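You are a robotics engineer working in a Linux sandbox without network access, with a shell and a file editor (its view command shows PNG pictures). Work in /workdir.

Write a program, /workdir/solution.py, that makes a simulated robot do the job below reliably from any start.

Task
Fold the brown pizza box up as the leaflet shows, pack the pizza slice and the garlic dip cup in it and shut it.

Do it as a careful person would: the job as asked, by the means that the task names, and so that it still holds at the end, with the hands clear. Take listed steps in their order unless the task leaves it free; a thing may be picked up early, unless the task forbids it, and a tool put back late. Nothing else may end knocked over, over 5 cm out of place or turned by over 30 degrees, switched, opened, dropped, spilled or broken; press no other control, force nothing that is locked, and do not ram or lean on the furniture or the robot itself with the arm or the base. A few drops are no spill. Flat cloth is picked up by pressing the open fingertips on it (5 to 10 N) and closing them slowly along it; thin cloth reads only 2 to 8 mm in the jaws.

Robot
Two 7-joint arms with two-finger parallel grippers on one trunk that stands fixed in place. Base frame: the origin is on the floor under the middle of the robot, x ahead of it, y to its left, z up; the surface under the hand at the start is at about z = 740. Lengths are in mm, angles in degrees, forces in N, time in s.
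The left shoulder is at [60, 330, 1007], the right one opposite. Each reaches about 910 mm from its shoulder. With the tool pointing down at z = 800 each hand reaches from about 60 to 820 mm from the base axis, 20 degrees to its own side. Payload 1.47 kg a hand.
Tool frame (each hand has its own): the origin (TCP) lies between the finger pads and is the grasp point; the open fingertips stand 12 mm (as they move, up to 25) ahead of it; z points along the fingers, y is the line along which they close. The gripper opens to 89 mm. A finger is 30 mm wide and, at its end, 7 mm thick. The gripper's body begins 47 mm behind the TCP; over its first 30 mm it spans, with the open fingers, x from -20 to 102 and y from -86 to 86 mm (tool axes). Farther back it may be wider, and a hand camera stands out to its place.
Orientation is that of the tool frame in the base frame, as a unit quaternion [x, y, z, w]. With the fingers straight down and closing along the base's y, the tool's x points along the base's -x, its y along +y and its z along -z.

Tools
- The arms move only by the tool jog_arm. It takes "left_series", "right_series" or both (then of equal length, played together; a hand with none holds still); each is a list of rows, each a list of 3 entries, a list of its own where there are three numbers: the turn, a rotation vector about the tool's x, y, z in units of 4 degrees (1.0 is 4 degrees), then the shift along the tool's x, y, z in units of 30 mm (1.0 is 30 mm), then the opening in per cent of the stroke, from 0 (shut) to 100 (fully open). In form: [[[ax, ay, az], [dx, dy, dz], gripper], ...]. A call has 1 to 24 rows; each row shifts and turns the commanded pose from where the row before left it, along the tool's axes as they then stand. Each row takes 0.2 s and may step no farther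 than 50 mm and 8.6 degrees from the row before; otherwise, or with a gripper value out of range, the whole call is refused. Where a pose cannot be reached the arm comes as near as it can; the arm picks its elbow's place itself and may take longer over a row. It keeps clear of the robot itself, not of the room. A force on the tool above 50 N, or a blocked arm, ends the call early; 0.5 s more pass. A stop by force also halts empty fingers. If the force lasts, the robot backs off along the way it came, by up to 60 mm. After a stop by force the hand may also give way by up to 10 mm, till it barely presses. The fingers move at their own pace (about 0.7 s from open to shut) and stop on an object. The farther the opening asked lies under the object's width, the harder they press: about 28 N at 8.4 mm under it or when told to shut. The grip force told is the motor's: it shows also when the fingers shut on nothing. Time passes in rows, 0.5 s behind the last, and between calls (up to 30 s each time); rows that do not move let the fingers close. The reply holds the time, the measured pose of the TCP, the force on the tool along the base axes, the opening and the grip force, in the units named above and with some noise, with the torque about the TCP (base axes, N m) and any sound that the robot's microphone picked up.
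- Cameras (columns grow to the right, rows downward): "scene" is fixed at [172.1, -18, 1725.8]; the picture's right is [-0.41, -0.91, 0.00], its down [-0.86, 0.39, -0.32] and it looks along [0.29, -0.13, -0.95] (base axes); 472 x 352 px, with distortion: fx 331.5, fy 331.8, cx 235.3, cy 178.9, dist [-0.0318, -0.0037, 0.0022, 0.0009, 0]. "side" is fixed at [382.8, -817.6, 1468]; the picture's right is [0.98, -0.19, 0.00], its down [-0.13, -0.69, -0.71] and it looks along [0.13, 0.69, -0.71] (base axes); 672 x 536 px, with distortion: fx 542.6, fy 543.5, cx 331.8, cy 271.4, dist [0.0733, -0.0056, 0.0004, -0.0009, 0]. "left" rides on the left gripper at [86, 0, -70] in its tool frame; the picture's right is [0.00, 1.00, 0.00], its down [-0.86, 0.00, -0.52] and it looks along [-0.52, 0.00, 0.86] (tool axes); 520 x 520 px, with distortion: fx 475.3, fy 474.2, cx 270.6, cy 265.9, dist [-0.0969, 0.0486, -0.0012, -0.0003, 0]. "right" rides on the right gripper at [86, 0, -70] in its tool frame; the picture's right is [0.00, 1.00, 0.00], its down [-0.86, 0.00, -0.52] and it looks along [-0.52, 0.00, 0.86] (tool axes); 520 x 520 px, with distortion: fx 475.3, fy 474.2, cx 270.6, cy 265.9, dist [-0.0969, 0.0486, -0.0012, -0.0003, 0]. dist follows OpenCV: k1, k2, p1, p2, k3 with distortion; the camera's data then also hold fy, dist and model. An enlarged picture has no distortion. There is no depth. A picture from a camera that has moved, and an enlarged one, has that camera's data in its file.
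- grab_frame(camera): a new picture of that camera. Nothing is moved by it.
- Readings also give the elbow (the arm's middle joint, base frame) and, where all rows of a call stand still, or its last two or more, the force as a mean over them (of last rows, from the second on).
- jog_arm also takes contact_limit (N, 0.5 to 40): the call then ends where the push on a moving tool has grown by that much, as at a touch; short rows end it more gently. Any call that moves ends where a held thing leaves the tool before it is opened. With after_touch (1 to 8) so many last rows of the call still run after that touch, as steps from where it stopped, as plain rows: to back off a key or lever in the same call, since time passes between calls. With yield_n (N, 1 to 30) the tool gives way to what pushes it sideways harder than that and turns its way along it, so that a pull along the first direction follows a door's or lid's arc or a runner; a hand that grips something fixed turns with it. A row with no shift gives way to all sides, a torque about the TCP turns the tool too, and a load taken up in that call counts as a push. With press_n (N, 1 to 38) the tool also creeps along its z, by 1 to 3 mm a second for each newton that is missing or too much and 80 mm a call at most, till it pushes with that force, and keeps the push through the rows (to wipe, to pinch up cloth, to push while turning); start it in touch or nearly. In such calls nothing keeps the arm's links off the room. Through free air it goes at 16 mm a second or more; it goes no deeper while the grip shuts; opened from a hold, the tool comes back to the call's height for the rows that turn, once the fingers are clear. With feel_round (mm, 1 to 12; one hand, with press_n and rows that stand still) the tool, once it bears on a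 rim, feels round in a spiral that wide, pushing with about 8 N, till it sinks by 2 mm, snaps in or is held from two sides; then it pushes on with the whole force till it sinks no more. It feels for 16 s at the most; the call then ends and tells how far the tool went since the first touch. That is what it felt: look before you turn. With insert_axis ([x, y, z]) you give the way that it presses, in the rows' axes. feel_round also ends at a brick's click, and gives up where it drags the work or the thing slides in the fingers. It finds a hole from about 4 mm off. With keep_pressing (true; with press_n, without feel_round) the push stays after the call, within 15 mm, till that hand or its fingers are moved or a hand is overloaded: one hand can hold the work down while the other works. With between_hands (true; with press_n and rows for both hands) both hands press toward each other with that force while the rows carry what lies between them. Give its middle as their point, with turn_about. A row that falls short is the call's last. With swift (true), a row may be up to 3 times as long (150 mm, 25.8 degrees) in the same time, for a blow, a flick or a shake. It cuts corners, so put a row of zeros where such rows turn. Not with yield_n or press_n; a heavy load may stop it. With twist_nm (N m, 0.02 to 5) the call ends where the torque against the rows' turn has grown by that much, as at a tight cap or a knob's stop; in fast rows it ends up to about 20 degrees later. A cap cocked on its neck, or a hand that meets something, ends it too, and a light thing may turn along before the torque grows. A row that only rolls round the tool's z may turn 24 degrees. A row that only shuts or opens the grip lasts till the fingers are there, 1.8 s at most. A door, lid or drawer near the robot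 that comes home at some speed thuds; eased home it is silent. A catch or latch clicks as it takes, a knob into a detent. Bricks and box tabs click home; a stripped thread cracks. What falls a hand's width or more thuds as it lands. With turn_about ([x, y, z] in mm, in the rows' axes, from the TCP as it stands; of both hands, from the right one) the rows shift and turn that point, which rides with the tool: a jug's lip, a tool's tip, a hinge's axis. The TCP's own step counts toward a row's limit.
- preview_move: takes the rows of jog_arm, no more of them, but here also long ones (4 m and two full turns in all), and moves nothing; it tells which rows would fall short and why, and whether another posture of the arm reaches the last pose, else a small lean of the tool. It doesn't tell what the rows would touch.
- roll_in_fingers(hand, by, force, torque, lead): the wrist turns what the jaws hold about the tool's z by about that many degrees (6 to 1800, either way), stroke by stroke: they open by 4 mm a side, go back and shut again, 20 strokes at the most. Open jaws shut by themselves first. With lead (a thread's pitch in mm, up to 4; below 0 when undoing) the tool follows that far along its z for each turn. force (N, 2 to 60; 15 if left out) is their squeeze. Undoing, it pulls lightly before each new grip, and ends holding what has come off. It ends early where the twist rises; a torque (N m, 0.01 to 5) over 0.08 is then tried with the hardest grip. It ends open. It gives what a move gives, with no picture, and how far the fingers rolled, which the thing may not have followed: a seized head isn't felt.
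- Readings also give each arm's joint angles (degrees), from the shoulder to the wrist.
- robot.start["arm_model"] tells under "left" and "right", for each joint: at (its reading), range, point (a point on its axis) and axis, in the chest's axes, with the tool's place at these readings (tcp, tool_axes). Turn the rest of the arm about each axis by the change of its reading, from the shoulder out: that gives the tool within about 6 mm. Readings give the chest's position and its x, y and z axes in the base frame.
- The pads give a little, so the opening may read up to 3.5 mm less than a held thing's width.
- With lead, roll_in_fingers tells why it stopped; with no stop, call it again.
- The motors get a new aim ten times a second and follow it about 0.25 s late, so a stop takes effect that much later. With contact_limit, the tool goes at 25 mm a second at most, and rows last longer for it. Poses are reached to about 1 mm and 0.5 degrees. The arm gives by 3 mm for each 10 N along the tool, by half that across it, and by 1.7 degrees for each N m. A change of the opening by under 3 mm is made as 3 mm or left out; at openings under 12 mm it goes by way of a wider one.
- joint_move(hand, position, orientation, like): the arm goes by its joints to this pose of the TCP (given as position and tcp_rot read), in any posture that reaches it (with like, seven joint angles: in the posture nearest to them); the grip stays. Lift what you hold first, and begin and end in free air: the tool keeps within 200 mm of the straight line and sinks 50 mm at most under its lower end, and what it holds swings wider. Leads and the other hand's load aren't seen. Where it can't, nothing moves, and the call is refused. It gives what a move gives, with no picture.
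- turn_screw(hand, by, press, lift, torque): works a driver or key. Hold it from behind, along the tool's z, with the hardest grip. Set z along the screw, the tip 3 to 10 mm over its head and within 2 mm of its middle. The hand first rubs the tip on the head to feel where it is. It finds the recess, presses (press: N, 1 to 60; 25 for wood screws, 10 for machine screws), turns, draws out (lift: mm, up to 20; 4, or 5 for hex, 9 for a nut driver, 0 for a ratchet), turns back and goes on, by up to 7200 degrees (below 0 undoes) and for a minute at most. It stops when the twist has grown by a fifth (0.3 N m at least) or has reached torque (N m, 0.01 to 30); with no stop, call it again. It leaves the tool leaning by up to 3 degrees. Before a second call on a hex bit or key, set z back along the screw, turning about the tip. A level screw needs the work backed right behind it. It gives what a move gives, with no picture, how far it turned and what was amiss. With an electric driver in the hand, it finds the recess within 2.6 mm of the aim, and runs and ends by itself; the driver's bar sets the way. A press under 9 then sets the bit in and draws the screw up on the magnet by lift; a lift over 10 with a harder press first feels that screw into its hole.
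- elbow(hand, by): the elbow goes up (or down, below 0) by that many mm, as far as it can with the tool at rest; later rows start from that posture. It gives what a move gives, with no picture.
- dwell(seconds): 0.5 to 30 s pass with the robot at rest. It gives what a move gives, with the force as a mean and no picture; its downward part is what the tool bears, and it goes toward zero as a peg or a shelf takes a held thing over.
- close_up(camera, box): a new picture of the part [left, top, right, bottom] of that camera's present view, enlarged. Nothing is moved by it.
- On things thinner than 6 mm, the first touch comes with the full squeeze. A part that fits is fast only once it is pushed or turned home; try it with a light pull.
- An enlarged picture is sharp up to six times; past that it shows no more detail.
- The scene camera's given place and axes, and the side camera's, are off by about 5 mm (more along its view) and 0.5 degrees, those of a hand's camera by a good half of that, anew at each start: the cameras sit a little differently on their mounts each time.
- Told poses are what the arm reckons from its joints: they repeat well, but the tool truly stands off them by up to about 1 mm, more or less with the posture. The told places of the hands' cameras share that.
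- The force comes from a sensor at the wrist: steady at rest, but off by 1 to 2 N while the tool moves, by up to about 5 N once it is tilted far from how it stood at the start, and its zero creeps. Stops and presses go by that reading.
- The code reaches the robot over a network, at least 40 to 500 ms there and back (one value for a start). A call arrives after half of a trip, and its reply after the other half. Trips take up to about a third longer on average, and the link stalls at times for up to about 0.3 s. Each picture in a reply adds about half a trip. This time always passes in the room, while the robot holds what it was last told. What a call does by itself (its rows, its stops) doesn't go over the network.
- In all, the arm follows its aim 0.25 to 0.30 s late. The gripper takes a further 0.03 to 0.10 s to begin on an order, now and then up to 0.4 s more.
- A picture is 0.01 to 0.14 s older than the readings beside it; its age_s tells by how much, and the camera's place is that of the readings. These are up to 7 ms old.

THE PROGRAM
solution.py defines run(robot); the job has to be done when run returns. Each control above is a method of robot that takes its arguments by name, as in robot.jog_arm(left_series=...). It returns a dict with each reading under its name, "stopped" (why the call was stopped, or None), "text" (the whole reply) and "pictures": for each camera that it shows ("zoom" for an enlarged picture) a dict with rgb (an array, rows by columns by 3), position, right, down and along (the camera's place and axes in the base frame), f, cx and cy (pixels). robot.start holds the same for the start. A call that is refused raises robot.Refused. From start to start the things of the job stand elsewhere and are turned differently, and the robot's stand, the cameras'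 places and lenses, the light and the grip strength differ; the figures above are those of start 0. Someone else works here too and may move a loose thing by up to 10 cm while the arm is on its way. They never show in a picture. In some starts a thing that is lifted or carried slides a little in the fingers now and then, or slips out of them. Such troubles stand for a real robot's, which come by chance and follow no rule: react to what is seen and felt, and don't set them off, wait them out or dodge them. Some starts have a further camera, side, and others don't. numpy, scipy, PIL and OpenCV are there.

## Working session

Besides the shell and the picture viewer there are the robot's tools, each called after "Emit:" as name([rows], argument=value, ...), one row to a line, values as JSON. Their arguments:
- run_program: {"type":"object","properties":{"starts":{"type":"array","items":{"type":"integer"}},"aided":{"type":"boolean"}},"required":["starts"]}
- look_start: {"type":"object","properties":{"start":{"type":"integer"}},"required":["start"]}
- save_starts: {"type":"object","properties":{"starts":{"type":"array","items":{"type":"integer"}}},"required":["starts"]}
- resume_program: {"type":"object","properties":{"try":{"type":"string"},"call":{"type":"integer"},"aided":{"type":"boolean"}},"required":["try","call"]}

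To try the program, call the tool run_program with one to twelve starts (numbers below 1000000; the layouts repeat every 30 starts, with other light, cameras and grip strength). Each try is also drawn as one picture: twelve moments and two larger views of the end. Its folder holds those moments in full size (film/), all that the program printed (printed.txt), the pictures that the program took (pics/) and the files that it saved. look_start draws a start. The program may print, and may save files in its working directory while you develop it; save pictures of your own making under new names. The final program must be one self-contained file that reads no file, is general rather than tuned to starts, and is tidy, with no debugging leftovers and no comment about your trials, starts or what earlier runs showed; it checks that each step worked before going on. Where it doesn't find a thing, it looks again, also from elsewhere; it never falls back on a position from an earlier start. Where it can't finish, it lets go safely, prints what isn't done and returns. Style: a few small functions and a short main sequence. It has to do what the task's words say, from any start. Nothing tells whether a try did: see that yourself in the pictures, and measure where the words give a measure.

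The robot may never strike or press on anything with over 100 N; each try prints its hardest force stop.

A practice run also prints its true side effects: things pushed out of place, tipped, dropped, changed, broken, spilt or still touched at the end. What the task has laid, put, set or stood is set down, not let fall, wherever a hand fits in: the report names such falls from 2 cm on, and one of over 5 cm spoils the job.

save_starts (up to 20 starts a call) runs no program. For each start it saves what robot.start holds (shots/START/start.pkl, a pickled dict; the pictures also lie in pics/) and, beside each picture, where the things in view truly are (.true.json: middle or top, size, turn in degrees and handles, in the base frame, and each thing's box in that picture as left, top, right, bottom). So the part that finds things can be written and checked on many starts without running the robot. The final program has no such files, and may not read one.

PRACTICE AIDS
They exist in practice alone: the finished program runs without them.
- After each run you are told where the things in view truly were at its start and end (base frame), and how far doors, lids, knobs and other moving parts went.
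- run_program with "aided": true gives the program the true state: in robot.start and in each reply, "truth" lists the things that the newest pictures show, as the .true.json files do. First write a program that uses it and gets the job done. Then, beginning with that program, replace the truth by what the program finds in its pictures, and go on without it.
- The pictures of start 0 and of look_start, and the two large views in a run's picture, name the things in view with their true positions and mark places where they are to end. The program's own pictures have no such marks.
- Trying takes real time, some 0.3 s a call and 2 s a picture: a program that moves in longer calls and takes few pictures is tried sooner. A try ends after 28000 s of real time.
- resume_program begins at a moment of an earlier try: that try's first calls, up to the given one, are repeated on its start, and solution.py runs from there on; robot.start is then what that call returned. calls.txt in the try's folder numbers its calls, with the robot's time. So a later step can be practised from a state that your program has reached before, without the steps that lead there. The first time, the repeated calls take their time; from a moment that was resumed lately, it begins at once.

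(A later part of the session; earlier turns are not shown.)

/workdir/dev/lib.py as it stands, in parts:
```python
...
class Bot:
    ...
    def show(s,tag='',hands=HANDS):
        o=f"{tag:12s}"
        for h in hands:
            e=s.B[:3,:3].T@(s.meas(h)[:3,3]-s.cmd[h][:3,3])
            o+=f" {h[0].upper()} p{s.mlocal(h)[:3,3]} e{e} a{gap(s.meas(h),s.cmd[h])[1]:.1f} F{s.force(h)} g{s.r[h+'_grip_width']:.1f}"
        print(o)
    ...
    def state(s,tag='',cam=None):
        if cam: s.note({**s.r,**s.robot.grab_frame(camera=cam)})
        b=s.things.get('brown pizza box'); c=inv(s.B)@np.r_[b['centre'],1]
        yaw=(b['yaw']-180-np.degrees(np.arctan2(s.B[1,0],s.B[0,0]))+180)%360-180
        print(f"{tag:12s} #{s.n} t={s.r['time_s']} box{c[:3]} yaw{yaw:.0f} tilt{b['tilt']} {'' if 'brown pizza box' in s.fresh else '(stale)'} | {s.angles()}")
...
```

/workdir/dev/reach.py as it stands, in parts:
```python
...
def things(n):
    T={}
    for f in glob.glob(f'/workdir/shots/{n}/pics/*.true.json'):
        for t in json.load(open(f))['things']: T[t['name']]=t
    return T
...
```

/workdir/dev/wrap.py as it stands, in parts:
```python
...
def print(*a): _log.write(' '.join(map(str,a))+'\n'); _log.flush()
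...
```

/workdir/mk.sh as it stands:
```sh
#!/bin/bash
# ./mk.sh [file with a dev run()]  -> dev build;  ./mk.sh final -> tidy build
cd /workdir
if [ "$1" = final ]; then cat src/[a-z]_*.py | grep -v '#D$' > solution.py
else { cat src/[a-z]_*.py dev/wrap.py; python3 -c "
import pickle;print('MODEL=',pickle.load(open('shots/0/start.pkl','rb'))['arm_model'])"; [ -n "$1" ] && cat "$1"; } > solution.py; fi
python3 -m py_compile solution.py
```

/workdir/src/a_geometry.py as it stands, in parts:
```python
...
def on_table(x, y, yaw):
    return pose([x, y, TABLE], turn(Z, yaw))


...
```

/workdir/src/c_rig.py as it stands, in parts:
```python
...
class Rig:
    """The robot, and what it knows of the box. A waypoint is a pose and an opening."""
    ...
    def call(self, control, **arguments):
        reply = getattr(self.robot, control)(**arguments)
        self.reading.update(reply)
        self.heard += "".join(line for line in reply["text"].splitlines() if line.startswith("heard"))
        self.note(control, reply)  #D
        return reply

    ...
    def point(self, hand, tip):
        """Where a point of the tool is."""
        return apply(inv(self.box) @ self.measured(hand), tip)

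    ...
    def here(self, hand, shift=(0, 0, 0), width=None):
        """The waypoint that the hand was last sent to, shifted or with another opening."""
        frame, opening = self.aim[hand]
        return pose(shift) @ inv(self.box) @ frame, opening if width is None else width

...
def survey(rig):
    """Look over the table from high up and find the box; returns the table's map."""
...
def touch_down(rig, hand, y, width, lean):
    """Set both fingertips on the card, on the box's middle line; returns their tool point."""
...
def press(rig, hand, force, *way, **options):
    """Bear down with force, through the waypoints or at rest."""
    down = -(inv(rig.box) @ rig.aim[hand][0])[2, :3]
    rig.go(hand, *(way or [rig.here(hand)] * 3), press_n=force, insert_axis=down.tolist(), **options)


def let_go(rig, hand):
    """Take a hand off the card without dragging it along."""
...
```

Emit:
run_program(starts=[0,2,5,7,8,10,13,18], aided=true)

```text
start 0: the program ran to its end; ended at 89 s after 58 calls; force stops 0; side effects: none; picture: runs/039_start0/film.png
truly, at the start (base frame, mm): brown pizza box middle [490.0, -152.0, 741.0], turned 144.0 degrees; pizza slice middle [671.0, 59.0, 750.0], turned -93.0 degrees; brown pizza box inside top [489.0, -154.0, 743.0], turned 144.0 degrees; garlic dip cup middle [447.0, 171.0, 752.0], turned -176.0 degrees; brown pizza box back wall middle [423.0, -246.0, 741.0], turned to -0.0 degrees (shut 90.0, open 0.0); brown pizza box right front ear middle [469.0, 8.0, 741.0], turned to -0.0 degrees (shut 90.0, open 0.0); brown pizza box right back ear middle [333.0, -181.0, 741.0], turned to 0.0 degrees (shut 90.0, open 0.0); brown pizza box right side middle [400.0, -88.0, 741.0], turned to 0.0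 degrees (shut 90.0, open 0.0); brown pizza box left back ear middle [513.0, -310.0, 741.0], turned to 0.0 degrees (shut 90.0, open 0.0); brown pizza box left side middle [580.0, -217.0, 741.0], turned to 0.0 degrees (shut 90.0, open 0.0); brown pizza box lid middle [359.0, -336.0, 741.0], turned to 0.0 degrees (shut 90.0, open 0.0); brown pizza box front wall middle [558.0, -58.0, 741.0], turned to -0.0 degrees (shut 90.0, open 0.0); brown pizza box right lid wing middle [275.0, -280.0, 741.0], turned to 0.0 degrees (shut 90.0, open 0.0); brown pizza box inner wall middle [589.0, -14.0, 741.0], turned to 0.0 degrees (shut 90.0, open 0.0); brown pizza box wall top middle [574.0, -36.0, 741.0], turned to -0.0 degrees (shut 90.0, open 0.0); brown pizza box left lid wing middle [438.0, -397.0, 741.0], turned to 0.0 degrees (shut 90.0, open 0.0)
truly, at the end (base frame, mm): brown pizza box middle [504.0, -180.0, 741.0], turned 151.0 degrees; pizza slice middle [671.0, 59.0, 750.0], turned -93.0 degrees; brown pizza box inside top [503.0, -182.0, 743.0], turned 151.0 degrees; garlic dip cup middle [447.0, 171.0, 752.0], turned -176.0 degrees; brown pizza box back wall middle [447.0, -281.0, 741.0], turned to 0.0 degrees (shut 90.0, open 0.0); brown pizza box right side middle [408.0, -126.0, 742.0], turned to 0.2 degrees (shut 90.0, open 0.0); brown pizza box left side middle [601.0, -234.0, 742.0], turned to 0.3 degrees (shut 90.0, open 0.0); brown pizza box right back ear middle [351.0, -226.0, 742.0], turned to 0.1 degrees (shut 90.0, open 0.0); brown pizza box left back ear middle [544.0, -335.0, 742.0], turned to 0.2 degrees (shut 90.0, open 0.0); brown pizza box front wall middle [561.0, -79.0, 741.0], turned to 0.0 degrees (shut 90.0, open 0.0); brown pizza box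 wall top middle [574.0, -55.0, 742.0], turned to 0.0 degrees (shut 90.0, open 0.0); brown pizza box right front ear middle [465.0, -24.0, 742.0], turned to -0.0 degrees (shut 90.0, open 0.0); brown pizza box left front ear middle [658.0, -132.0, 742.0], turned to 0.0 degrees (shut 90.0, open 0.0); brown pizza box inner wall middle [587.0, -32.0, 742.0], turned to 0.0 degrees (shut 90.0, open 0.0); brown pizza box lid middle [393.0, -377.0, 741.0], turned to -0.0 degrees (shut 90.0, open 0.0); brown pizza box right lid wing middle [304.0, -331.0, 742.0], turned to 0.0 degrees (shut 90.0, open 0.0)
truly, parts that move: brown pizza box back wall turns from 90 (shut) to 0 (open) degrees: -0 at the start, -0 to 0.1 on the way, 0 at the end; brown pizza box right front ear turns from 90 (shut) to 0 (open) degrees: -0 at the start, -0 to -0 on the way, -0 at the end; brown pizza box right back ear turns from 90 (shut) to 0 (open) degrees: 0 at the start, 0 to 0.1 on the way, 0.1 at the end; brown pizza box right side turns from 90 (shut) to 0 (open) degrees: 0 at the start, 0 to 0.2 on the way, 0.2 at the end; brown pizza box left back ear turns from 90 (shut) to 0 (open) degrees: 0 at the start, 0 to 0.2 on the way, 0.2 at the end; brown pizza box left side turns from 90 (shut) to 0 (open) degrees: 0 at the start, 0 to 0.3 on the way, 0.3 at the end; brown pizza box lid turns from 90 (shut) to 0 (open) degrees: 0 at the start, 0 to 0 on the way, -0 at the end; brown pizza box front wall turns from 90 (shut) to 0 (open) degrees: -0 at the start, -0 to -0 on the way, 0 at the end

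start 2: the program ran to its end; ended at 90 s after 57 calls; force stops 0; side effects: none; picture: runs/039_start2/film.png
truly, at the start (base frame, mm): brown pizza box middle [523.0, -254.0, 741.0], turned 180.0 degrees; pizza slice middle [547.0, 105.0, 750.0], turned -133.0 degrees; brown pizza box inside top [523.0, -256.0, 743.0], turned 180.0 degrees; garlic dip cup middle [598.0, -4.0, 752.0], turned -122.0 degrees; brown pizza box right side middle [412.0, -254.0, 741.0], turned to 0.0 degrees (shut 90.0, open 0.0); brown pizza box right back ear middle [412.0, -369.0, 741.0], turned to 0.0 degrees (shut 90.0, open 0.0); brown pizza box right front ear middle [413.0, -136.0, 741.0], turned to -0.0 degrees (shut 90.0, open 0.0); brown pizza box inner wall middle [524.0, -84.0, 741.0], turned to 0.0 degrees (shut 90.0, open 0.0); brown pizza box wall top middle [523.0, -111.0, 741.0], turned to -0.0 degrees (shut 90.0, open 0.0); brown pizza box back wall middle [523.0, -370.0, 741.0], turned to -0.0 degrees (shut 90.0, open 0.0); brown pizza box front wall middle [523.0, -138.0, 741.0], turned to -0.0 degrees (shut 90.0, open 0.0); brown pizza box right lid wing middle [421.0, -483.0, 741.0], turned to 0.0 degrees (shut 90.0, open 0.0); brown pizza box lid middle [522.0, -480.0, 741.0], turned to 0.0 degrees (shut 90.0, open 0.0); brown pizza box left side middle [634.0, -254.0, 741.0], turned to 0.0 degrees (shut 90.0, open 0.0); brown pizza box left back ear middle [633.0, -370.0, 741.0], turned to 0.0 degrees (shut 90.0, open 0.0); brown pizza box left front ear middle [634.0, -137.0, 741.0], turned to -0.0 degrees (shut 90.0, open 0.0)
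truly, at the end (base frame, mm): brown pizza box middle [454.0, -178.0, 741.0], turned -179.0 degrees; pizza slice middle [547.0, 105.0, 750.0], turned -133.0 degrees; brown pizza box inside top [455.0, -179.0, 743.0], turned -179.0 degrees; garlic dip cup middle [598.0, -4.0, 752.0], turned -122.0 degrees; brown pizza box back wall middle [457.0, -293.0, 741.0], turned to -0.0 degrees (shut 90.0, open 0.0); brown pizza box right side middle [344.0, -180.0, 742.0], turned to 0.2 degrees (shut 90.0, open 0.0); brown pizza box left side middle [565.0, -175.0, 742.0], turned to 0.3 degrees (shut 90.0, open 0.0); brown pizza box right back ear middle [347.0, -296.0, 742.0], turned to 0.2 degrees (shut 90.0, open 0.0); brown pizza box left back ear middle [568.0, -290.0, 742.0], turned to 0.3 degrees (shut 90.0, open 0.0); brown pizza box front wall middle [452.0, -62.0, 742.0], turned to 0.0 degrees (shut 90.0, open 0.0); brown pizza box wall top middle [451.0, -35.0, 742.0], turned to -0.0 degrees (shut 90.0, open 0.0); brown pizza box right front ear middle [341.0, -63.0, 742.0], turned to -0.0 degrees (shut 90.0, open 0.0); brown pizza box left front ear middle [562.0, -58.0, 742.0], turned to -0.0 degrees (shut 90.0, open 0.0); brown pizza box lid middle [460.0, -404.0, 741.0], turned to 0.0 degrees (shut 90.0, open 0.0); brown pizza box inner wall middle [450.0, -8.0, 742.0], turned to -0.0 degrees (shut 90.0, open 0.0); brown pizza box right lid wing middle [359.0, -409.0, 742.0], turned to 0.0 degrees (shut 90.0, open 0.0)
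truly, parts that move: brown pizza box right side turns from 90 (shut) to 0 (open) degrees: 0 at the start, 0 to 0.2 on the way, 0.2 at the end; brown pizza box right back ear turns from 90 (shut) to 0 (open) degrees: 0 at the start, 0 to 0.2 on the way, 0.2 at the end; brown pizza box right front ear turns from 90 (shut) to 0 (open) degrees: -0 at the start, -0 to -0 on the way, -0 at the end; brown pizza box inner wall turns from 90 (shut) to 0 (open) degrees: 0 at the start, 0 to 0 on the way, -0 at the end; brown pizza box wall top turns from 90 (shut) to 0 (open) degrees: -0 at the start, -0 to -0 on the way, -0 at the end; brown pizza box back wall turns from 90 (shut) to 0 (open) degrees: -0 at the start, -0 to -0 on the way, -0 at the end; brown pizza box front wall turns from 90 (shut) to 0 (open) degrees: -0 at the start, -0 to -0 on the way, 0 at the end; brown pizza box right lid wing turns from 90 (shut) to 0 (open) degrees: 0 at the start, 0 to 0 on the way, 0 at the end

start 5: the program ran to its end; ended at 108 s after 61 calls; force stops 0; side effects: none; picture: runs/039_start5/film.png
truly, at the start (base frame, mm): brown pizza box middle [492.0, -248.0, 741.0], turned 173.0 degrees; pizza slice middle [702.0, 68.0, 750.0], turned 36.0 degrees; brown pizza box inside top [491.0, -250.0, 743.0], turned 173.0 degrees; garlic dip cup middle [407.0, 78.0, 752.0], turned -64.0 degrees; brown pizza box left side middle [601.0, -261.0, 741.0], turned to 0.0 degrees (shut 90.0, open 0.0); brown pizza box left back ear middle [588.0, -376.0, 741.0], turned to 0.0 degrees (shut 90.0, open 0.0); brown pizza box back wall middle [478.0, -363.0, 741.0], turned to -0.0 degrees (shut 90.0, open 0.0); brown pizza box left front ear middle [615.0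, -145.0, 741.0], turned to -0.0 degrees (shut 90.0, open 0.0); brown pizza box front wall middle [505.0, -133.0, 741.0], turned to -0.0 degrees (shut 90.0, open 0.0); brown pizza box left lid wing middle [564.0, -488.0, 741.0], turned to 0.0 degrees (shut 90.0, open 0.0); pizza box leaflet middle [864.0, -288.0, 873.0], turned -94.0 degrees; brown pizza box wall top middle [509.0, -106.0, 741.0], turned to -0.0 degrees (shut 90.0, open 0.0); brown pizza box lid middle [465.0, -473.0, 741.0], turned to 0.0 degrees (shut 90.0, open 0.0); brown pizza box right side middle [382.0, -235.0, 741.0], turned to 0.0 degrees (shut 90.0, open 0.0); brown pizza box right back ear middle [368.0, -350.0, 741.0], turned to 0.0 degrees (shut 90.0, open 0.0); brown pizza box inner wall middle [512.0, -79.0, 741.0], turned to 0.0 degrees (shut 90.0, open 0.0)
truly, at the end (base frame, mm): brown pizza box middle [498.0, -124.0, 741.0], turned 176.0 degrees; pizza slice middle [702.0, 68.0, 750.0], turned 36.0 degrees; brown pizza box inside top [497.0, -126.0, 743.0], turned 176.0 degrees; garlic dip cup middle [407.0, 78.0, 752.0], turned -64.0 degrees; brown pizza box inner wall middle [508.0, 45.0, 742.0], turned to 0.0 degrees (shut 90.0, open 0.0); brown pizza box lid flap middle [477.0, -456.0, 741.0], turned to 0.0 degrees (shut 90.0, open 0.0); brown pizza box wall top middle [507.0, 18.0, 742.0], turned to 0.0 degrees (shut 90.0, open 0.0); brown pizza box front wall middle [505.0, -9.0, 742.0], turned to 0.0 degrees (shut 90.0, open 0.0); brown pizza box lid middle [483.0, -350.0, 742.0], turned to -0.0 degrees (shut 90.0, open 0.0); brown pizza box right front ear middle [395.0, 0.0, 742.0], turned to -0.0 degrees (shut 90.0, open 0.0); brown pizza box left front ear middle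 [615.0, -14.0, 742.0], turned to -0.0 degrees (shut 90.0, open 0.0); brown pizza box right lid wing middle [383.0, -347.0, 742.0], turned to 0.0 degrees (shut 90.0, open 0.0); brown pizza box left lid wing middle [584.0, -360.0, 742.0], turned to 0.0 degrees (shut 90.0, open 0.0); brown pizza box right side middle [387.0, -118.0, 742.0], turned to 0.4 degrees (shut 90.0, open 0.0); brown pizza box left side middle [608.0, -131.0, 742.0], turned to 0.4 degrees (shut 90.0, open 0.0); brown pizza box back wall middle [490.0, -240.0, 742.0], turned to 0.0 degrees (shut 90.0, open 0.0)
truly, parts that move: brown pizza box left side turns from 90 (shut) to 0 (open) degrees: 0 at the start, 0 to 0.4 on the way, 0.4 at the end; brown pizza box left back ear turns from 90 (shut) to 0 (open) degrees: 0 at the start, 0 to 0.4 on the way, 0.4 at the end; brown pizza box back wall turns from 90 (shut) to 0 (open) degrees: -0 at the start, -0 to -0 on the way, 0 at the end; brown pizza box left front ear turns from 90 (shut) to 0 (open) degrees: -0 at the start, -0 to -0 on the way, -0 at the end; brown pizza box front wall turns from 90 (shut) to 0 (open) degrees: -0 at the start, -0 to -0 on the way, 0 at the end; brown pizza box left lid wing turns from 90 (shut) to 0 (open) degrees: 0 at the start, 0 to 0 on the way, 0 at the end; brown pizza box wall top turns from 90 (shut) to 0 (open) degrees: -0 at the start, -0 to -0 on the way, 0 at the end; brown pizza box lid turns from 90 (shut) to 0 (open) degrees: 0 at the start, 0 to 0 on the way, -0 at the end

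start 7: the program ran to its end; ended at 92 s after 58 calls; force stops 0; side effects: none; picture: runs/039_start7/film.png
truly, at the start (base frame, mm): brown pizza box middle [405.0, 31.0, 741.0], turned -154.0 degrees; pizza slice middle [632.0, 328.0, 750.0], turned -101.0 degrees; brown pizza box inside top [406.0, 29.0, 743.0], turned -154.0 degrees; garlic dip cup middle [461.0, 267.0, 752.0], turned -85.0 degrees; brown pizza box back wall middle [455.0, -74.0, 741.0], turned to -0.0 degrees (shut 90.0, open 0.0); brown pizza box left back ear middle [554.0, -26.0, 741.0], turned to 0.0 degrees (shut 90.0, open 0.0); brown pizza box left side middle [505.0, 78.0, 741.0], turned to 0.0 degrees (shut 90.0, open 0.0); brown pizza box right back ear middle [355.0, -121.0, 741.0], turned to 0.0 degrees (shut 90.0, open 0.0); brown pizza box lid middle [503.0, -174.0, 741.0], turned to 0.0 degrees (shut 90.0, open 0.0); brown pizza box right side middle [305.0, -17.0, 741.0], turned to 0.0 degrees (shut 90.0, open 0.0); brown pizza box left lid wing middle [595.0, -133.0, 741.0], turned to 0.0 degrees (shut 90.0, open 0.0); brown pizza box front wall middle [355.0, 135.0, 741.0], turned to -0.0 degrees (shut 90.0, open 0.0); pizza box leaflet middle [741.0, -91.0, 873.0], turned -74.0 degrees; brown pizza box right lid wing middle [413.0, -220.0, 741.0], turned to 0.0 degrees (shut 90.0, open 0.0); brown pizza box left front ear middle [454.0, 184.0, 741.0], turned to -0.0 degrees (shut 90.0, open 0.0); brown pizza box wall top middle [343.0, 160.0, 741.0], turned to -0.0 degrees (shut 90.0, open 0.0)
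truly, at the end (base frame, mm): brown pizza box middle [436.0, -130.0, 741.0], turned -166.0 degrees; pizza slice middle [632.0, 328.0, 750.0], turned -101.0 degrees; brown pizza box inside top [436.0, -131.0, 743.0], turned -166.0 degrees; garlic dip cup middle [461.0, 267.0, 752.0], turned -85.0 degrees; brown pizza box back wall middle [465.0, -242.0, 741.0], turned to 0.0 degrees (shut 90.0, open 0.0); brown pizza box left side middle [543.0, -102.0, 742.0], turned to 0.3 degrees (shut 90.0, open 0.0); brown pizza box right side middle [329.0, -157.0, 742.0], turned to 0.4 degrees (shut 90.0, open 0.0); brown pizza box left back ear middle [572.0, -214.0, 742.0], turned to 0.3 degrees (shut 90.0, open 0.0); brown pizza box right back ear middle [357.0, -269.0, 742.0], turned to 0.3 degrees (shut 90.0, open 0.0); brown pizza box front wall middle [407.0, -17.0, 742.0], turned to 0.0 degrees (shut 90.0, open 0.0); brown pizza box wall top middle [401.0, 9.0, 742.0], turned to 0.0 degrees (shut 90.0, open 0.0); brown pizza box lid middle [492.0, -349.0, 741.0], turned to -0.0 degrees (shut 90.0, open 0.0); brown pizza box left front ear middle [514.0, 12.0, 742.0], turned to 0.3 degrees (shut 90.0, open 0.0); brown pizza box right front ear middle [300.0, -43.0, 742.0], turned to -0.0 degrees (shut 90.0, open 0.0); brown pizza box inner wall middle [394.0, 35.0, 742.0], turned to 0.0 degrees (shut 90.0, open 0.0); brown pizza box left lid wing middle [590.0, -327.0, 742.0], turned to 0.0 degrees (shut 90.0, open 0.0)
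truly, parts that move: brown pizza box back wall turns from 90 (shut) to 0 (open) degrees: -0 at the start, -0 to -0 on the way, 0 at the end; brown pizza box left back ear turns from 90 (shut) to 0 (open) degrees: 0 at the start, 0 to 0.3 on the way, 0.3 at the end; brown pizza box left side turns from 90 (shut) to 0 (open) degrees: 0 at the start, 0 to 0.3 on the way, 0.3 at the end; brown pizza box right back ear turns from 90 (shut) to 0 (open) degrees: 0 at the start, 0 to 0.3 on the way, 0.3 at the end; brown pizza box lid turns from 90 (shut) to 0 (open) degrees: 0 at the start, 0 to 0 on the way, -0 at the end; brown pizza box right side turns from 90 (shut) to 0 (open) degrees: 0 at the start, 0 to 0.4 on the way, 0.4 at the end; brown pizza box left lid wing turns from 90 (shut) to 0 (open) degrees: 0 at the start, 0 to 0 on the way, 0 at the end; brown pizza box front wall turns from 90 (shut) to 0 (open) degrees: -0 at the start, -0 to 0.1 on the way, 0 at the end

start 8: the program ran to its end; ended at 84 s after 57 calls; force stops 0; side effects: none; picture: runs/039_start8/film.png
truly, at the start (base frame, mm): brown pizza box middle [514.0, -96.0, 741.0], turned -165.0 degrees; pizza slice middle [538.0, 156.0, 750.0], turned 108.0 degrees; brown pizza box inside top [515.0, -98.0, 743.0], turned -165.0 degrees; garlic dip cup middle [488.0, 259.0, 752.0], turned 175.0 degrees; brown pizza box right side middle [407.0, -124.0, 741.0], turned to 0.0 degrees (shut 90.0, open 0.0); brown pizza box right back ear middle [437.0, -236.0, 741.0], turned to 0.0 degrees (shut 90.0, open 0.0); brown pizza box back wall middle [544.0, -208.0, 741.0], turned to -0.0 degrees (shut 90.0, open 0.0); brown pizza box inner wall middle [471.0, 68.0,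 741.0], turned to 0.0 degrees (shut 90.0, open 0.0); brown pizza box right front ear middle [377.0, -11.0, 741.0], turned to -0.0 degrees (shut 90.0, open 0.0); brown pizza box front wall middle [485.0, 16.0, 741.0], turned to -0.0 degrees (shut 90.0, open 0.0); brown pizza box wall top middle [478.0, 42.0, 741.0], turned to -0.0 degrees (shut 90.0, open 0.0); brown pizza box left side middle [621.0, -68.0, 741.0], turned to 0.0 degrees (shut 90.0, open 0.0); brown pizza box right lid wing middle [476.0, -344.0, 741.0], turned to 0.0 degrees (shut 90.0, open 0.0); brown pizza box left back ear middle [651.0, -179.0, 741.0], turned to 0.0 degrees (shut 90.0, open 0.0); brown pizza box lid middle [572.0, -315.0, 741.0], turned to 0.0 degrees (shut 90.0, open 0.0); brown pizza box left front ear middle [591.0, 46.0, 741.0], turned to -0.0 degrees (shut 90.0, open 0.0)
truly, at the end (base frame, mm): brown pizza box middle [533.0, -126.0, 741.0], turned -170.0 degrees; pizza slice middle [538.0, 156.0, 750.0], turned 108.0 degrees; brown pizza box inside top [533.0, -127.0, 743.0], turned -170.0 degrees; garlic dip cup middle [488.0, 259.0, 752.0], turned 175.0 degrees; brown pizza box back wall middle [552.0, -240.0, 741.0], turned to -0.0 degrees (shut 90.0, open 0.0); brown pizza box left side middle [642.0, -107.0, 742.0], turned to 0.1 degrees (shut 90.0, open 0.0); brown pizza box right side middle [424.0, -144.0, 742.0], turned to 0.1 degrees (shut 90.0, open 0.0); brown pizza box left back ear middle [661.0, -221.0, 742.0], turned to 0.2 degrees (shut 90.0, open 0.0); brown pizza box right back ear middle [443.0, -258.0, 742.0], turned to 0.1 degrees (shut 90.0, open 0.0); brown pizza box front wall middle [513.0, -12.0, 741.0], turned to -0.0 degrees (shut 90.0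, open 0.0); brown pizza box lid middle [571.0, -349.0, 741.0], turned to 0.0 degrees (shut 90.0, open 0.0); brown pizza box wall top middle [509.0, 15.0, 741.0], turned to 0.0 degrees (shut 90.0, open 0.0); brown pizza box left front ear middle [622.0, 9.0, 742.0], turned to -0.0 degrees (shut 90.0, open 0.0); brown pizza box right front ear middle [404.0, -29.0, 742.0], turned to -0.0 degrees (shut 90.0, open 0.0); brown pizza box left lid wing middle [671.0, -335.0, 742.0], turned to 0.0 degrees (shut 90.0, open 0.0); brown pizza box inner wall middle [504.0, 42.0, 742.0], turned to 0.0 degrees (shut 90.0, open 0.0)
truly, parts that move: brown pizza box right side turns from 90 (shut) to 0 (open) degrees: 0 at the start, 0 to 0.1 on the way, 0.1 at the end; brown pizza box right back ear turns from 90 (shut) to 0 (open) degrees: 0 at the start, 0 to 0.1 on the way, 0.1 at the end; brown pizza box back wall turns from 90 (shut) to 0 (open) degrees: -0 at the start, -0 to -0 on the way, -0 at the end; brown pizza box inner wall turns from 90 (shut) to 0 (open) degrees: 0 at the start, 0 to 0 on the way, 0 at the end; brown pizza box right front ear turns from 90 (shut) to 0 (open) degrees: -0 at the start, -0 to -0 on the way, -0 at the end; brown pizza box front wall turns from 90 (shut) to 0 (open) degrees: -0 at the start, -0 to -0 on the way, -0 at the end; brown pizza box wall top turns from 90 (shut) to 0 (open) degrees: -0 at the start, -0 to -0 on the way, 0 at the end; brown pizza box left side turns from 90 (shut) to 0 (open) degrees: 0 at the start, 0 to 0.1 on the way, 0.1 at the end

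start 10: the program ran to its end; ended at 85 s after 61 calls; force stops 0; side effects: none; picture: runs/039_start10/film.png
truly, at the start (base frame, mm): brown pizza box middle [619.0, -76.0, 741.0], turned -172.0 degrees; pizza slice middle [577.0, 204.0, 750.0], turned 7.0 degrees; brown pizza box inside top [619.0, -77.0, 743.0], turned -172.0 degrees; garlic dip cup middle [476.0, 120.0, 752.0], turned -98.0 degrees; brown pizza box inner wall middle [595.0, 93.0, 741.0], turned to 0.0 degrees (shut 90.0, open 0.0); brown pizza box right front ear middle [493.0, 25.0, 741.0], turned to -0.0 degrees (shut 90.0, open 0.0); brown pizza box wall top middle [599.0, 66.0, 741.0], turned to -0.0 degrees (shut 90.0, open 0.0); brown pizza box front wall middle [603.0, 39.0, 741.0], turned to -0.0 degrees (shut 90.0, open 0.0); brown pizza box right side middle [510.0, -92.0, 741.0], turned to 0.0 degrees (shut 90.0, open 0.0); brown pizza box right back ear middle [527.0, -205.0, 741.0], turned to 0.0 degrees (shut 90.0, open 0.0); brown pizza box left front ear middle [712.0, 57.0, 741.0], turned to -0.0 degrees (shut 90.0, open 0.0); brown pizza box back wall middle [636.0, -190.0, 741.0], turned to -0.0 degrees (shut 90.0, open 0.0); brown pizza box right lid wing middle [553.0, -317.0, 741.0], turned to 0.0 degrees (shut 90.0, open 0.0)
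truly, at the end (base frame, mm): brown pizza box middle [556.0, -142.0, 741.0], turned -175.0 degrees; pizza slice middle [577.0, 204.0, 750.0], turned 7.0 degrees; brown pizza box inside top [557.0, -143.0, 743.0], turned -175.0 degrees; garlic dip cup middle [476.0, 120.0, 752.0], turned -98.0 degrees; brown pizza box lid flap middle [588.0, -472.0, 741.0], turned to 0.0 degrees (shut 90.0, open 0.0); brown pizza box inner wall middle [540.0, 28.0, 742.0], turned to -0.0 degrees (shut 90.0, open 0.0); brown pizza box wall top middle [543.0, 1.0, 742.0], turned to -0.0 degrees (shut 90.0, open 0.0); brown pizza box front wall middle [545.0, -26.0, 742.0], turned to 0.1 degrees (shut 90.0, open 0.0); brown pizza box lid middle [578.0, -367.0, 741.0], turned to -0.0 degrees (shut 90.0, open 0.0); brown pizza box right front ear middle [435.0, -35.0, 742.0], turned to -0.0 degrees (shut 90.0, open 0.0); brown pizza box left front ear middle [655.0, -14.0, 742.0], turned to -0.0 degrees (shut 90.0, open 0.0); brown pizza box right lid wing middle [478.0, -380.0, 742.0], turned to 0.0 degrees (shut 90.0, open 0.0); brown pizza box left lid wing middle [679.0, -361.0, 742.0], turned to 0.0 degrees (shut 90.0, open 0.0); brown pizza box right side middle [446.0, -152.0, 742.0], turned to 0.3 degrees (shut 90.0, open 0.0); brown pizza box left side middle [667.0, -131.0, 742.0], turned to 0.3 degrees (shut 90.0, open 0.0); brown pizza box back wall middle [568.0, -257.0, 741.0], turned to 0.0 degrees (shut 90.0, open 0.0)
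truly, parts that move: brown pizza box inner wall turns from 90 (shut) to 0 (open) degrees: 0 at the start, 0 to 0 on the way, -0 at the end; brown pizza box right front ear turns from 90 (shut) to 0 (open) degrees: -0 at the start, -0 to -0 on the way, -0 at the end; brown pizza box wall top turns from 90 (shut) to 0 (open) degrees: -0 at the start, -0 to -0 on the way, -0 at the end; brown pizza box front wall turns from 90 (shut) to 0 (open) degrees: -0 at the start, -0 to 0.2 on the way, 0.1 at the end; brown pizza box right side turns from 90 (shut) to 0 (open) degrees: 0 at the start, 0 to 0.3 on the way, 0.3 at the end; brown pizza box right back ear turns from 90 (shut) to 0 (open) degrees: 0 at the start, 0 to 0.3 on the way, 0.3 at the end; brown pizza box left front ear turns from 90 (shut) to 0 (open) degrees: -0 at the start, -0 to -0 on the way, -0 at the end; brown pizza box back wall turns from 90 (shut) to 0 (open) degrees: -0 at the start, -0 to -0 on the way, 0 at the end

start 13: the program ran to its end; ended at 59 s after 43 calls; force stops 0; side effects: none; picture: runs/039_start13/film.png
truly, at the start (base frame, mm): brown pizza box middle [369.0, -182.0, 741.0], turned -178.0 degrees; pizza slice middle [493.0, 158.0, 750.0], turned 92.0 degrees; brown pizza box inside top [369.0, -183.0, 743.0], turned -178.0 degrees; garlic dip cup middle [434.0, 63.0, 752.0], turned -105.0 degrees; pizza box leaflet middle [728.0, -173.0, 873.0], turned -72.0 degrees; brown pizza box left back ear middle [484.0, -293.0, 741.0], turned to 0.0 degrees (shut 90.0, open 0.0); brown pizza box inner wall middle [363.0, -12.0, 741.0], turned to 0.0 degrees (shut 90.0, open 0.0); brown pizza box wall top middle [364.0, -39.0, 741.0], turned to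 -0.0 degrees (shut 90.0, open 0.0); brown pizza box left front ear middle [475.0, -60.0, 741.0], turned to -0.0 degrees (shut 90.0, open 0.0); brown pizza box left side middle [480.0, -178.0, 741.0], turned to 0.0 degrees (shut 90.0, open 0.0); brown pizza box left lid wing middle [478.0, -407.0, 741.0], turned to 0.0 degrees (shut 90.0, open 0.0); brown pizza box front wall middle [365.0, -66.0, 741.0], turned to -0.0 degrees (shut 90.0, open 0.0); brown pizza box back wall middle [373.0, -297.0, 741.0], turned to -0.0 degrees (shut 90.0, open 0.0); brown pizza box lid middle [377.0, -408.0, 741.0], turned to 0.0 degrees (shut 90.0, open 0.0); brown pizza box right front ear middle [254.0, -68.0, 741.0], turned to -0.0 degrees (shut 90.0, open 0.0); brown pizza box lid flap middle [381.0, -514.0, 741.0], turned to 0.0 degrees (shut 90.0, open 0.0)
truly, at the end (base frame, mm): brown pizza box middle [396.0, -178.0, 741.0], turned -179.0 degrees; pizza slice middle [493.0, 158.0, 750.0], turned 92.0 degrees; brown pizza box inside top [396.0, -179.0, 743.0], turned -179.0 degrees; garlic dip cup middle [434.0, 63.0, 752.0], turned -105.0 degrees; brown pizza box lid flap middle [403.0, -510.0, 741.0], turned to 0.0 degrees (shut 90.0, open 0.0); brown pizza box inner wall middle [393.0, -7.0, 742.0], turned to -0.0 degrees (shut 90.0, open 0.0); brown pizza box wall top middle [393.0, -34.0, 742.0], turned to -0.0 degrees (shut 90.0, open 0.0); brown pizza box front wall middle [394.0, -62.0, 742.0], turned to 0.1 degrees (shut 90.0, open 0.0); brown pizza box lid middle [401.0, -404.0, 742.0], turned to -0.0 degrees (shut 90.0, open 0.0); brown pizza box right front ear middle [283.0, -62.0, 742.0], turned to -0.0 degrees (shut 90.0, open 0.0); brown pizza box left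 front ear middle [504.0, -58.0, 742.0], turned to 0.0 degrees (shut 90.0, open 0.0); brown pizza box left lid wing middle [501.0, -405.0, 742.0], turned to 0.0 degrees (shut 90.0, open 0.0); brown pizza box right lid wing middle [300.0, -409.0, 742.0], turned to 0.0 degrees (shut 90.0, open 0.0); brown pizza box right side middle [286.0, -180.0, 742.0], turned to 0.3 degrees (shut 90.0, open 0.0); brown pizza box left side middle [507.0, -175.0, 742.0], turned to 0.3 degrees (shut 90.0, open 0.0); brown pizza box back wall middle [399.0, -293.0, 742.0], turned to 0.0 degrees (shut 90.0, open 0.0)
truly, parts that move: brown pizza box left back ear turns from 90 (shut) to 0 (open) degrees: 0 at the start, 0 to 0.2 on the way, 0.2 at the end; brown pizza box inner wall turns from 90 (shut) to 0 (open) degrees: 0 at the start, 0 to 0 on the way, -0 at the end; brown pizza box wall top turns from 90 (shut) to 0 (open) degrees: -0 at the start, -0 to -0 on the way, -0 at the end; brown pizza box left front ear turns from 90 (shut) to 0 (open) degrees: -0 at the start, -0 to -0 on the way, 0 at the end; brown pizza box left side turns from 90 (shut) to 0 (open) degrees: 0 at the start, 0 to 0.3 on the way, 0.3 at the end; brown pizza box left lid wing turns from 90 (shut) to 0 (open) degrees: 0 at the start, 0 to 0 on the way, 0 at the end; brown pizza box front wall turns from 90 (shut) to 0 (open) degrees: -0 at the start, -0 to 0.1 on the way, 0.1 at the end; brown pizza box back wall turns from 90 (shut) to 0 (open) degrees: -0 at the start, -0 to 0.1 on the way, 0 at the end

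start 18: the program ran to its end; ended at 89 s after 57 calls; force stops 0; side effects: none; picture: runs/039_start18/film.png
truly, at the start (base frame, mm): brown pizza box middle [516.0, -165.0, 741.0], turned 144.0 degrees; pizza slice middle [494.0, 156.0, 750.0], turned 133.0 degrees; brown pizza box inside top [515.0, -166.0, 743.0], turned 144.0 degrees; garlic dip cup middle [467.0, 281.0, 752.0], turned 90.0 degrees; brown pizza box right back ear middle [359.0, -194.0, 741.0], turned to 0.0 degrees (shut 90.0, open 0.0); brown pizza box back wall middle [448.0, -259.0, 741.0], turned to -0.0 degrees (shut 90.0, open 0.0); brown pizza box right side middle [426.0, -100.0, 741.0], turned to 0.0 degrees (shut 90.0, open 0.0); brown pizza box right lid wing middle [300.0, -292.0, 741.0], turned to 0.0 degrees (shut 90.0, open 0.0); brown pizza box lid middle [384.0, -348.0, 741.0], turned to 0.0 degrees (shut 90.0, open 0.0); brown pizza box left back ear middle [538.0, -323.0, 741.0], turned to 0.0 degrees (shut 90.0, open 0.0); brown pizza box left side middle [606.0, -229.0, 741.0], turned to 0.0 degrees (shut 90.0, open 0.0); brown pizza box right front ear middle [495.0, -5.0, 741.0], turned to -0.0 degrees (shut 90.0, open 0.0); brown pizza box front wall middle [584.0, -71.0, 741.0], turned to -0.0 degrees (shut 90.0, open 0.0); brown pizza box left lid wing middle [464.0, -410.0, 741.0], turned to 0.0 degrees (shut 90.0, open 0.0); brown pizza box wall top middle [600.0, -49.0, 741.0], turned to -0.0 degrees (shut 90.0, open 0.0); brown pizza box lid flap middle [322.0, -434.0, 741.0], turned to 0.0 degrees (shut 90.0, open 0.0)
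truly, at the end (base frame, mm): brown pizza box middle [516.0, -163.0, 741.0], turned 145.0 degrees; pizza slice middle [494.0, 156.0, 750.0], turned 133.0 degrees; brown pizza box inside top [515.0, -164.0, 743.0], turned 145.0 degrees; garlic dip cup middle [467.0, 281.0, 752.0], turned 90.0 degrees; brown pizza box back wall middle [450.0, -258.0, 741.0], turned to 0.0 degrees (shut 90.0, open 0.0); brown pizza box right side middle [425.0, -99.0, 742.0], turned to 0.0 degrees (shut 90.0, open 0.0); brown pizza box left side middle [607.0, -226.0, 742.0], turned to 0.0 degrees (shut 90.0, open 0.0); brown pizza box right back ear middle [360.0, -194.0, 742.0], turned to 0.0 degrees (shut 90.0, open 0.0); brown pizza box front wall middle [583.0, -68.0, 742.0], turned to 0.0 degrees (shut 90.0, open 0.0); brown pizza box left back ear middle [541.0, -321.0, 742.0], turned to 0.0 degrees (shut 90.0, open 0.0); brown pizza box wall top middle [598.0, -45.0, 742.0], turned to -0.0 degrees (shut 90.0, open 0.0); brown pizza box right front ear middle [493.0, -3.0, 742.0], turned to 0.0 degrees (shut 90.0, open 0.0); brown pizza box left front ear middle [674.0, -130.0, 742.0], turned to 0.0 degrees (shut 90.0, open 0.0); brown pizza box inner wall middle [614.0, -23.0, 742.0], turned to -0.0 degrees (shut 90.0, open 0.0); brown pizza box lid middle [387.0, -348.0, 741.0], turned to -0.0 degrees (shut 90.0, open 0.0); brown pizza box right lid wing middle [302.0, -293.0, 741.0], turned to 0.0 degrees (shut 90.0, open 0.0)
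truly, parts that move: brown pizza box right back ear turns from 90 (shut) to 0 (open) degrees: 0 at the start, 0 to 0 on the way, 0 at the end; brown pizza box back wall turns from 90 (shut) to 0 (open) degrees: -0 at the start, -0 to -0 on the way, 0 at the end; brown pizza box right side turns from 90 (shut) to 0 (open) degrees: 0 at the start, 0 to 0 on the way, 0 at the end; brown pizza box right lid wing turns from 90 (shut) to 0 (open) degrees: 0 at the start, 0 to 0 on the way, 0 at the end; brown pizza box lid turns from 90 (shut) to 0 (open) degrees: 0 at the start, 0 to 0 on the way, -0 at the end; brown pizza box left back ear turns from 90 (shut) to 0 (open) degrees: 0 at the start, 0 to 0 on the way, 0 at the end; brown pizza box left side turns from 90 (shut) to 0 (open) degrees: 0 at the start, 0 to 0 on the way, 0 at the end; brown pizza box right front ear turns from 90 (shut) to 0 (open) degrees: -0 at the start, -0 to -0 on the way, 0 at the end
```

```bash
cd /workdir && for n in 0 2 18 13; do echo "== $n"; grep -v '^  File\|^    \|Traceback' runs/039_start$n/log.txt | cut -c1-200; done
python3 - <<'E'
import cv2,numpy as np
ims=[cv2.imread(f'/workdir/runs/039_start{n}/map_10.png') for n in(0,2,5,7,8,10,13,18)]
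cv2.imwrite('/workdir/pics/m.png',np.vstack([np.hstack(ims[k:k+2]) for k in range(0,8,2)]))
E
```

```text
== 0
survey 91  #8 t=10 box[-1.3 -0.1] yaw0.1 | 
place (np.float64(37.25), np.int64(490), np.int64(-170), 0, np.float32(44.0))
locate 60  #10 t=15 box[0.  0.4] yaw-0.2 | 
   stopped: stopped in row 16 (right hand): the held thing left the tool; the commanded pose is now the measured one
slid       L p[-219.7  322.4  495.9] e[0.1 0.  0.2] F[ 0.2  0.1 -0.1] g88.8 R p[ 31.3 -40.2  27.7] e[0. 0. 0.] F[-4.4  1.7 12.9] g61.6 | 
   stopped: stopped in row 3 (right hand): the held thing left the tool; the commanded pose is now the measured one
slid       #20 t=31 box[10. -2.] yaw-31.0 | 
survey 108 #28 t=39 box[-0.9  0.1] yaw0.6 | 
place (np.float64(37.25), np.int64(490), np.int64(-170), 0, np.float32(44.0))
locate 78  #30 t=44 box[0.  0.2] yaw0.4 | 
slid       L p[-213.6  349.5  495.8] e[-0.3 -0.3  0.1] F[ 0.1  0.2 -0.2] g88.8 R p[  8.9 -32.8  27.9] e[0. 0. 0.] F[-3.   2.  10.5] g60.8 | 
   stopped: stopped in row 3 (right hand): the held thing left the tool; the commanded pose is now the measured one
slid       #39 t=60 box[13. -8.] yaw-30.0 | 
survey 116 #47 t=68 box[-0.6  0.2] yaw0.1 | 
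place (np.float64(37.25), np.int64(490), np.int64(-170), 0, np.float32(44.0))
locate 81  #49 t=73 box[0.  0.1] yaw0.0 | 
slid       L p[-210.9  358.4  495.8] e[-0.4 -0.2  0.1] F[0.  0.1 0. ] g88.8 R p[  2.3 -28.8  28. ] e[0. 0. 0.] F[-3.8  1.4 10.9] g60.8 | 
   stopped: stopped in row 3 (right hand): the held thing left the tool; the commanded pose is now the measured one
slid       #58 t=89 box[ 14. -10.] yaw-29.0 | 
<run_path>.Trouble: the box does not slide

== 2
survey 205 #8 t=10 box[ 1.  -2.4] yaw0.2 | 
place (np.float64(39.75), np.int64(450), np.int64(-200), 0, np.float32(44.0))
locate 110 #10 t=15 box[ 0.6 -1.7] yaw0.1 | 
slid       L p[-23.7 489.7 495.4] e[ 0.  -0.2 -0.3] F[-0.6 -0.1  0.4] g88.8 R p[-67.2  12.9  27.8] e[0. 0. 0.] F[ 3.2 -3.1  8.9] g61.7 | 
   stopped: stopped in row 3 (right hand): the held thing left the tool; the commanded pose is now the measured one
slid       #19 t=31 box[ 24. -12.] yaw2.0 | 
survey 185 #27 t=41 box[ 0.7 -2.7] yaw0.0 | 
place (np.float64(39.75), np.int64(450), np.int64(-200), 0, np.float32(44.0))
locate 110 #29 t=46 box[ 0.7 -1.8] yaw0.0 | 
slid       L p[ 42.3 446.6 495.3] e[-0.  -0.1 -0.4] F[0.1 0.1 0.5] g88.8 R p[-20.1 -28.5  27.8] e[0. 0. 0.] F[ 3.6 -2.3  9.2] g61.2 | 
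   stopped: stopped in row 3 (right hand): the held thing left the tool; the commanded pose is now the measured one
slid       #38 t=61 box[10. -6.] yaw2.0 | 
survey 202 #46 t=70 box[ 1.  -2.3] yaw0.4 | 
place (np.float64(41.25), np.int64(450), np.int64(-170), 0, np.float32(44.0))
locate 112 #48 t=75 box[ 0.7 -1.3] yaw0.3 | 
slid       L p[ 53.5 440.9 495.4] e[-0.1 -0.2 -0.3] F[0.  0.1 0.4] g88.8 R p[-6.6 -4.6 27.9] e[0. 0. 0.] F[ 0.5 -3.4  8.5] g61.2 | 
slid       #57 t=90 box[ 4. -8.] yaw1.0 | 
<run_path>.Trouble: the box does not slide

== 18
survey 65  #8 t=9 box[1.6 0. ] yaw-0.0 | 
place (np.float64(38.75), np.int64(490), np.int64(-140), 0, np.float32(44.0))
locate 75  #10 t=14 box[ 1.5 -1.9] yaw0.2 | 
slid       L p[-249.3  313.5  495.5] e[-0.2 -0.2 -0.2] F[ 0.3 -0.1 -0.2] g88.7 R p[ -9.4 -26.2  27.3] e[0. 0. 0.] F[ 1.4 -0.5  9.6] g61.2 | 
   stopped: stopped in row 3 (right hand): the held thing left the tool; the commanded pose is now the measured one
slid       #19 t=30 box[ 26. -24.] yaw-35.0 | 
survey 67  #27 t=39 box[1.8 0.1] yaw0.6 | 
place (np.float64(38.25), np.int64(490), np.int64(-150), 0, np.float32(44.0))
locate 73  #29 t=44 box[ 2.  -1.7] yaw0.7 | 
slid       L p[-245.7  315.1  495.6] e[-0.2 -0.  -0.1] F[0.  0.3 0. ] g88.7 R p[ -3.3 -34.   27.9] e[0. 0. 0.] F[0.3 1.3 9. ] g60.4 | 
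slid       #38 t=59 box[ 26. -14.] yaw-35.0 | 
survey 63  #46 t=67 box[1.6 0.1] yaw0.5 | 
place (np.float64(38.75), np.int64(490), np.int64(-140), 0, np.float32(44.0))
locate 69  #48 t=72 box[ 2.1 -1.5] yaw0.6 | 
slid       L p[-245.1  315.6  495.6] e[-0.2 -0.  -0.1] F[ 0.4  0.2 -0.3] g88.7 R p[ -9.3 -26.6  27.3] e[0. 0. 0.] F[ 1.  -0.4  9.2] g61.2 | 
   stopped: stopped in row 3 (right hand): the held thing left the tool; the commanded pose is now the measured one
slid       #57 t=88 box[ 26. -23.] yaw-35.0 | 
<run_path>.Trouble: the box does not slide

== 13
survey 31  #8 t=11 box[ 2.7 -0.3] yaw0.3 | 
place (np.float64(36.68799591064453), np.int64(410), np.int64(-180), 0, np.float32(43.937996))
locate 75  #10 t=16 box[1.  4.1] yaw0.0 | 
   stopped: stopped in row 4 (right hand): the held thing left the tool; the commanded pose is now the measured one
slid       L p[146.2 419.4 496. ] e[-0.1  0.3  0.3] F[-1.  -0.4  0.1] g88.8 R p[ 42.8 -33.4  27.4] e[0. 0. 0.] F[-5.2 -1.4 14.5] g60.1 | 
   stopped: stopped in row 3 (right hand): the held thing left the tool; the commanded pose is now the measured one
slid       #20 t=30 box[-14.   2.] yaw1.0 | 
survey 31  #28 t=40 box[ 2.3 -0.3] yaw0.3 | 
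place (np.float64(36.68799591064453), np.int64(410), np.int64(-180), 0, np.float32(43.937996))
at [ 393.7 -177.7] 1.0 [8.4, -1.2, -13.7, 79.5, 31.4, 102.8, -88.7] [31.7, 13.8, -68.7, 67.2, 43.9, 121.1, -109.3]
calib 656 {'left': array([-0.6, -1.9, -4.7,  0. ,  0.3, -0.4]), 'right': array([ 1.2, -1.2,  4.5, -0.1, -0.1, -0.4])} #37 t=52 box[ 0.9 -0.3] yaw-0.4 | 
locate 127 #39 t=55 box[ 0.7 -0.2] yaw-0.4 | 
locate 70  #41 t=57 box[ 0.9 -0.4] yaw-0.6 | 
locate 117 #43 t=59 box[1.1 0.7] yaw-0.3 | 
```

View /workdir/pics/m.png

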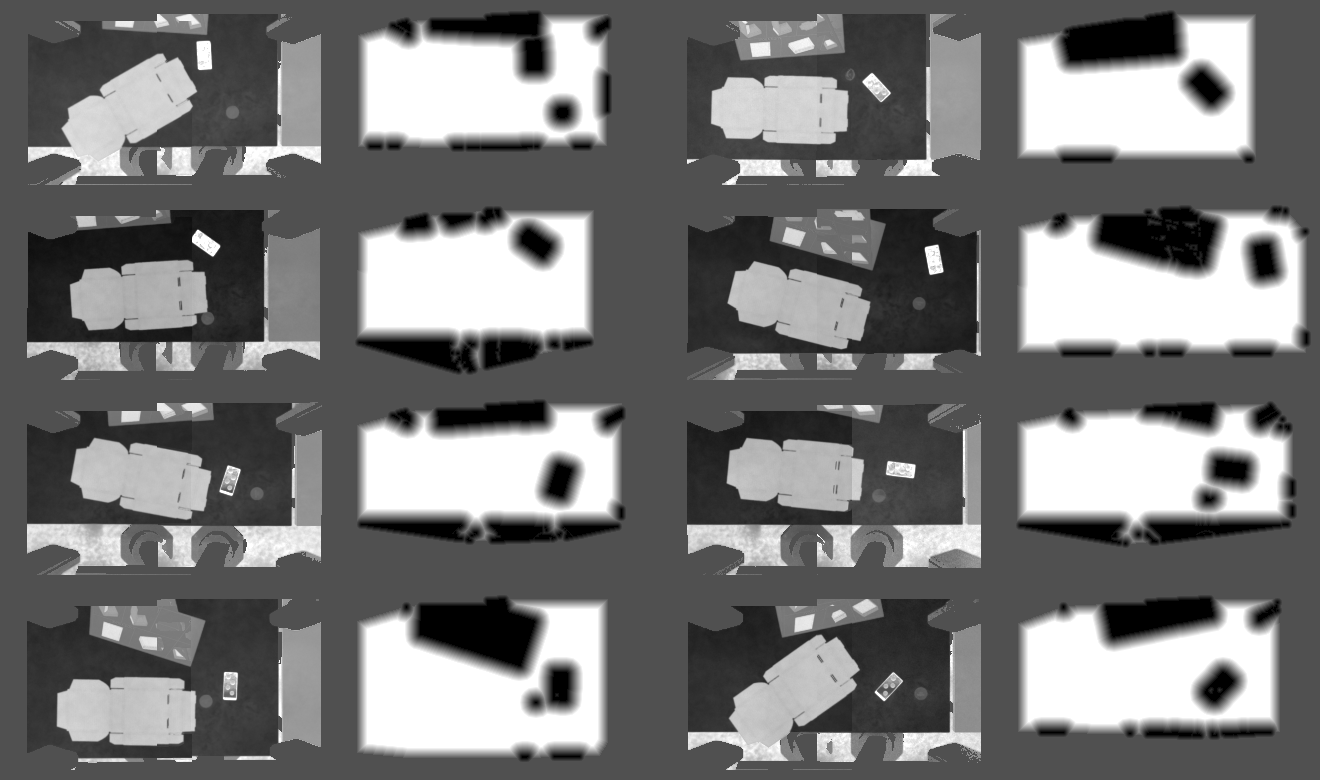

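```bash
cd /workdir && cat > dev/t2.py <<'E'
def truebox(rig):
    rig.call('grab_frame',camera='side'); b=rig.things['brown pizza box']; rig.box=on_table(*b['centre'][:2],b['yaw']-180)
def run(robot):
    rig=Rig(robot)
    try:
        survey(rig); s=-1
        for lean,w,F,step in((30,60,10,8),(30,60,10,2),(30,60,3,4),(30,60,25,4),(0,60,5,4),(0,60,15,4),(10,60,8,4),(45,60,8,4),(20,0,8,4),(0,88,8,4)):
            touch_down(rig,'right',-60,w,lean); press(rig,'right',F); truebox(rig); p0=rig.point('right',0*Z)
            press(rig,'right',F,rig.here('right',s*50*Y),step=step); rig.show(f'{lean,w,F,step}','right'); print('   hand',rig.point('right',0*Z)-p0); rig.state('   drag','side'); truebox(rig)
            let_go(rig,'right'); rig.state('   off','side'); truebox(rig); s=-s
    except Exception: print(_tb.format_exc())
E
./mk.sh dev/t2.py
```

```text
(no output)
```

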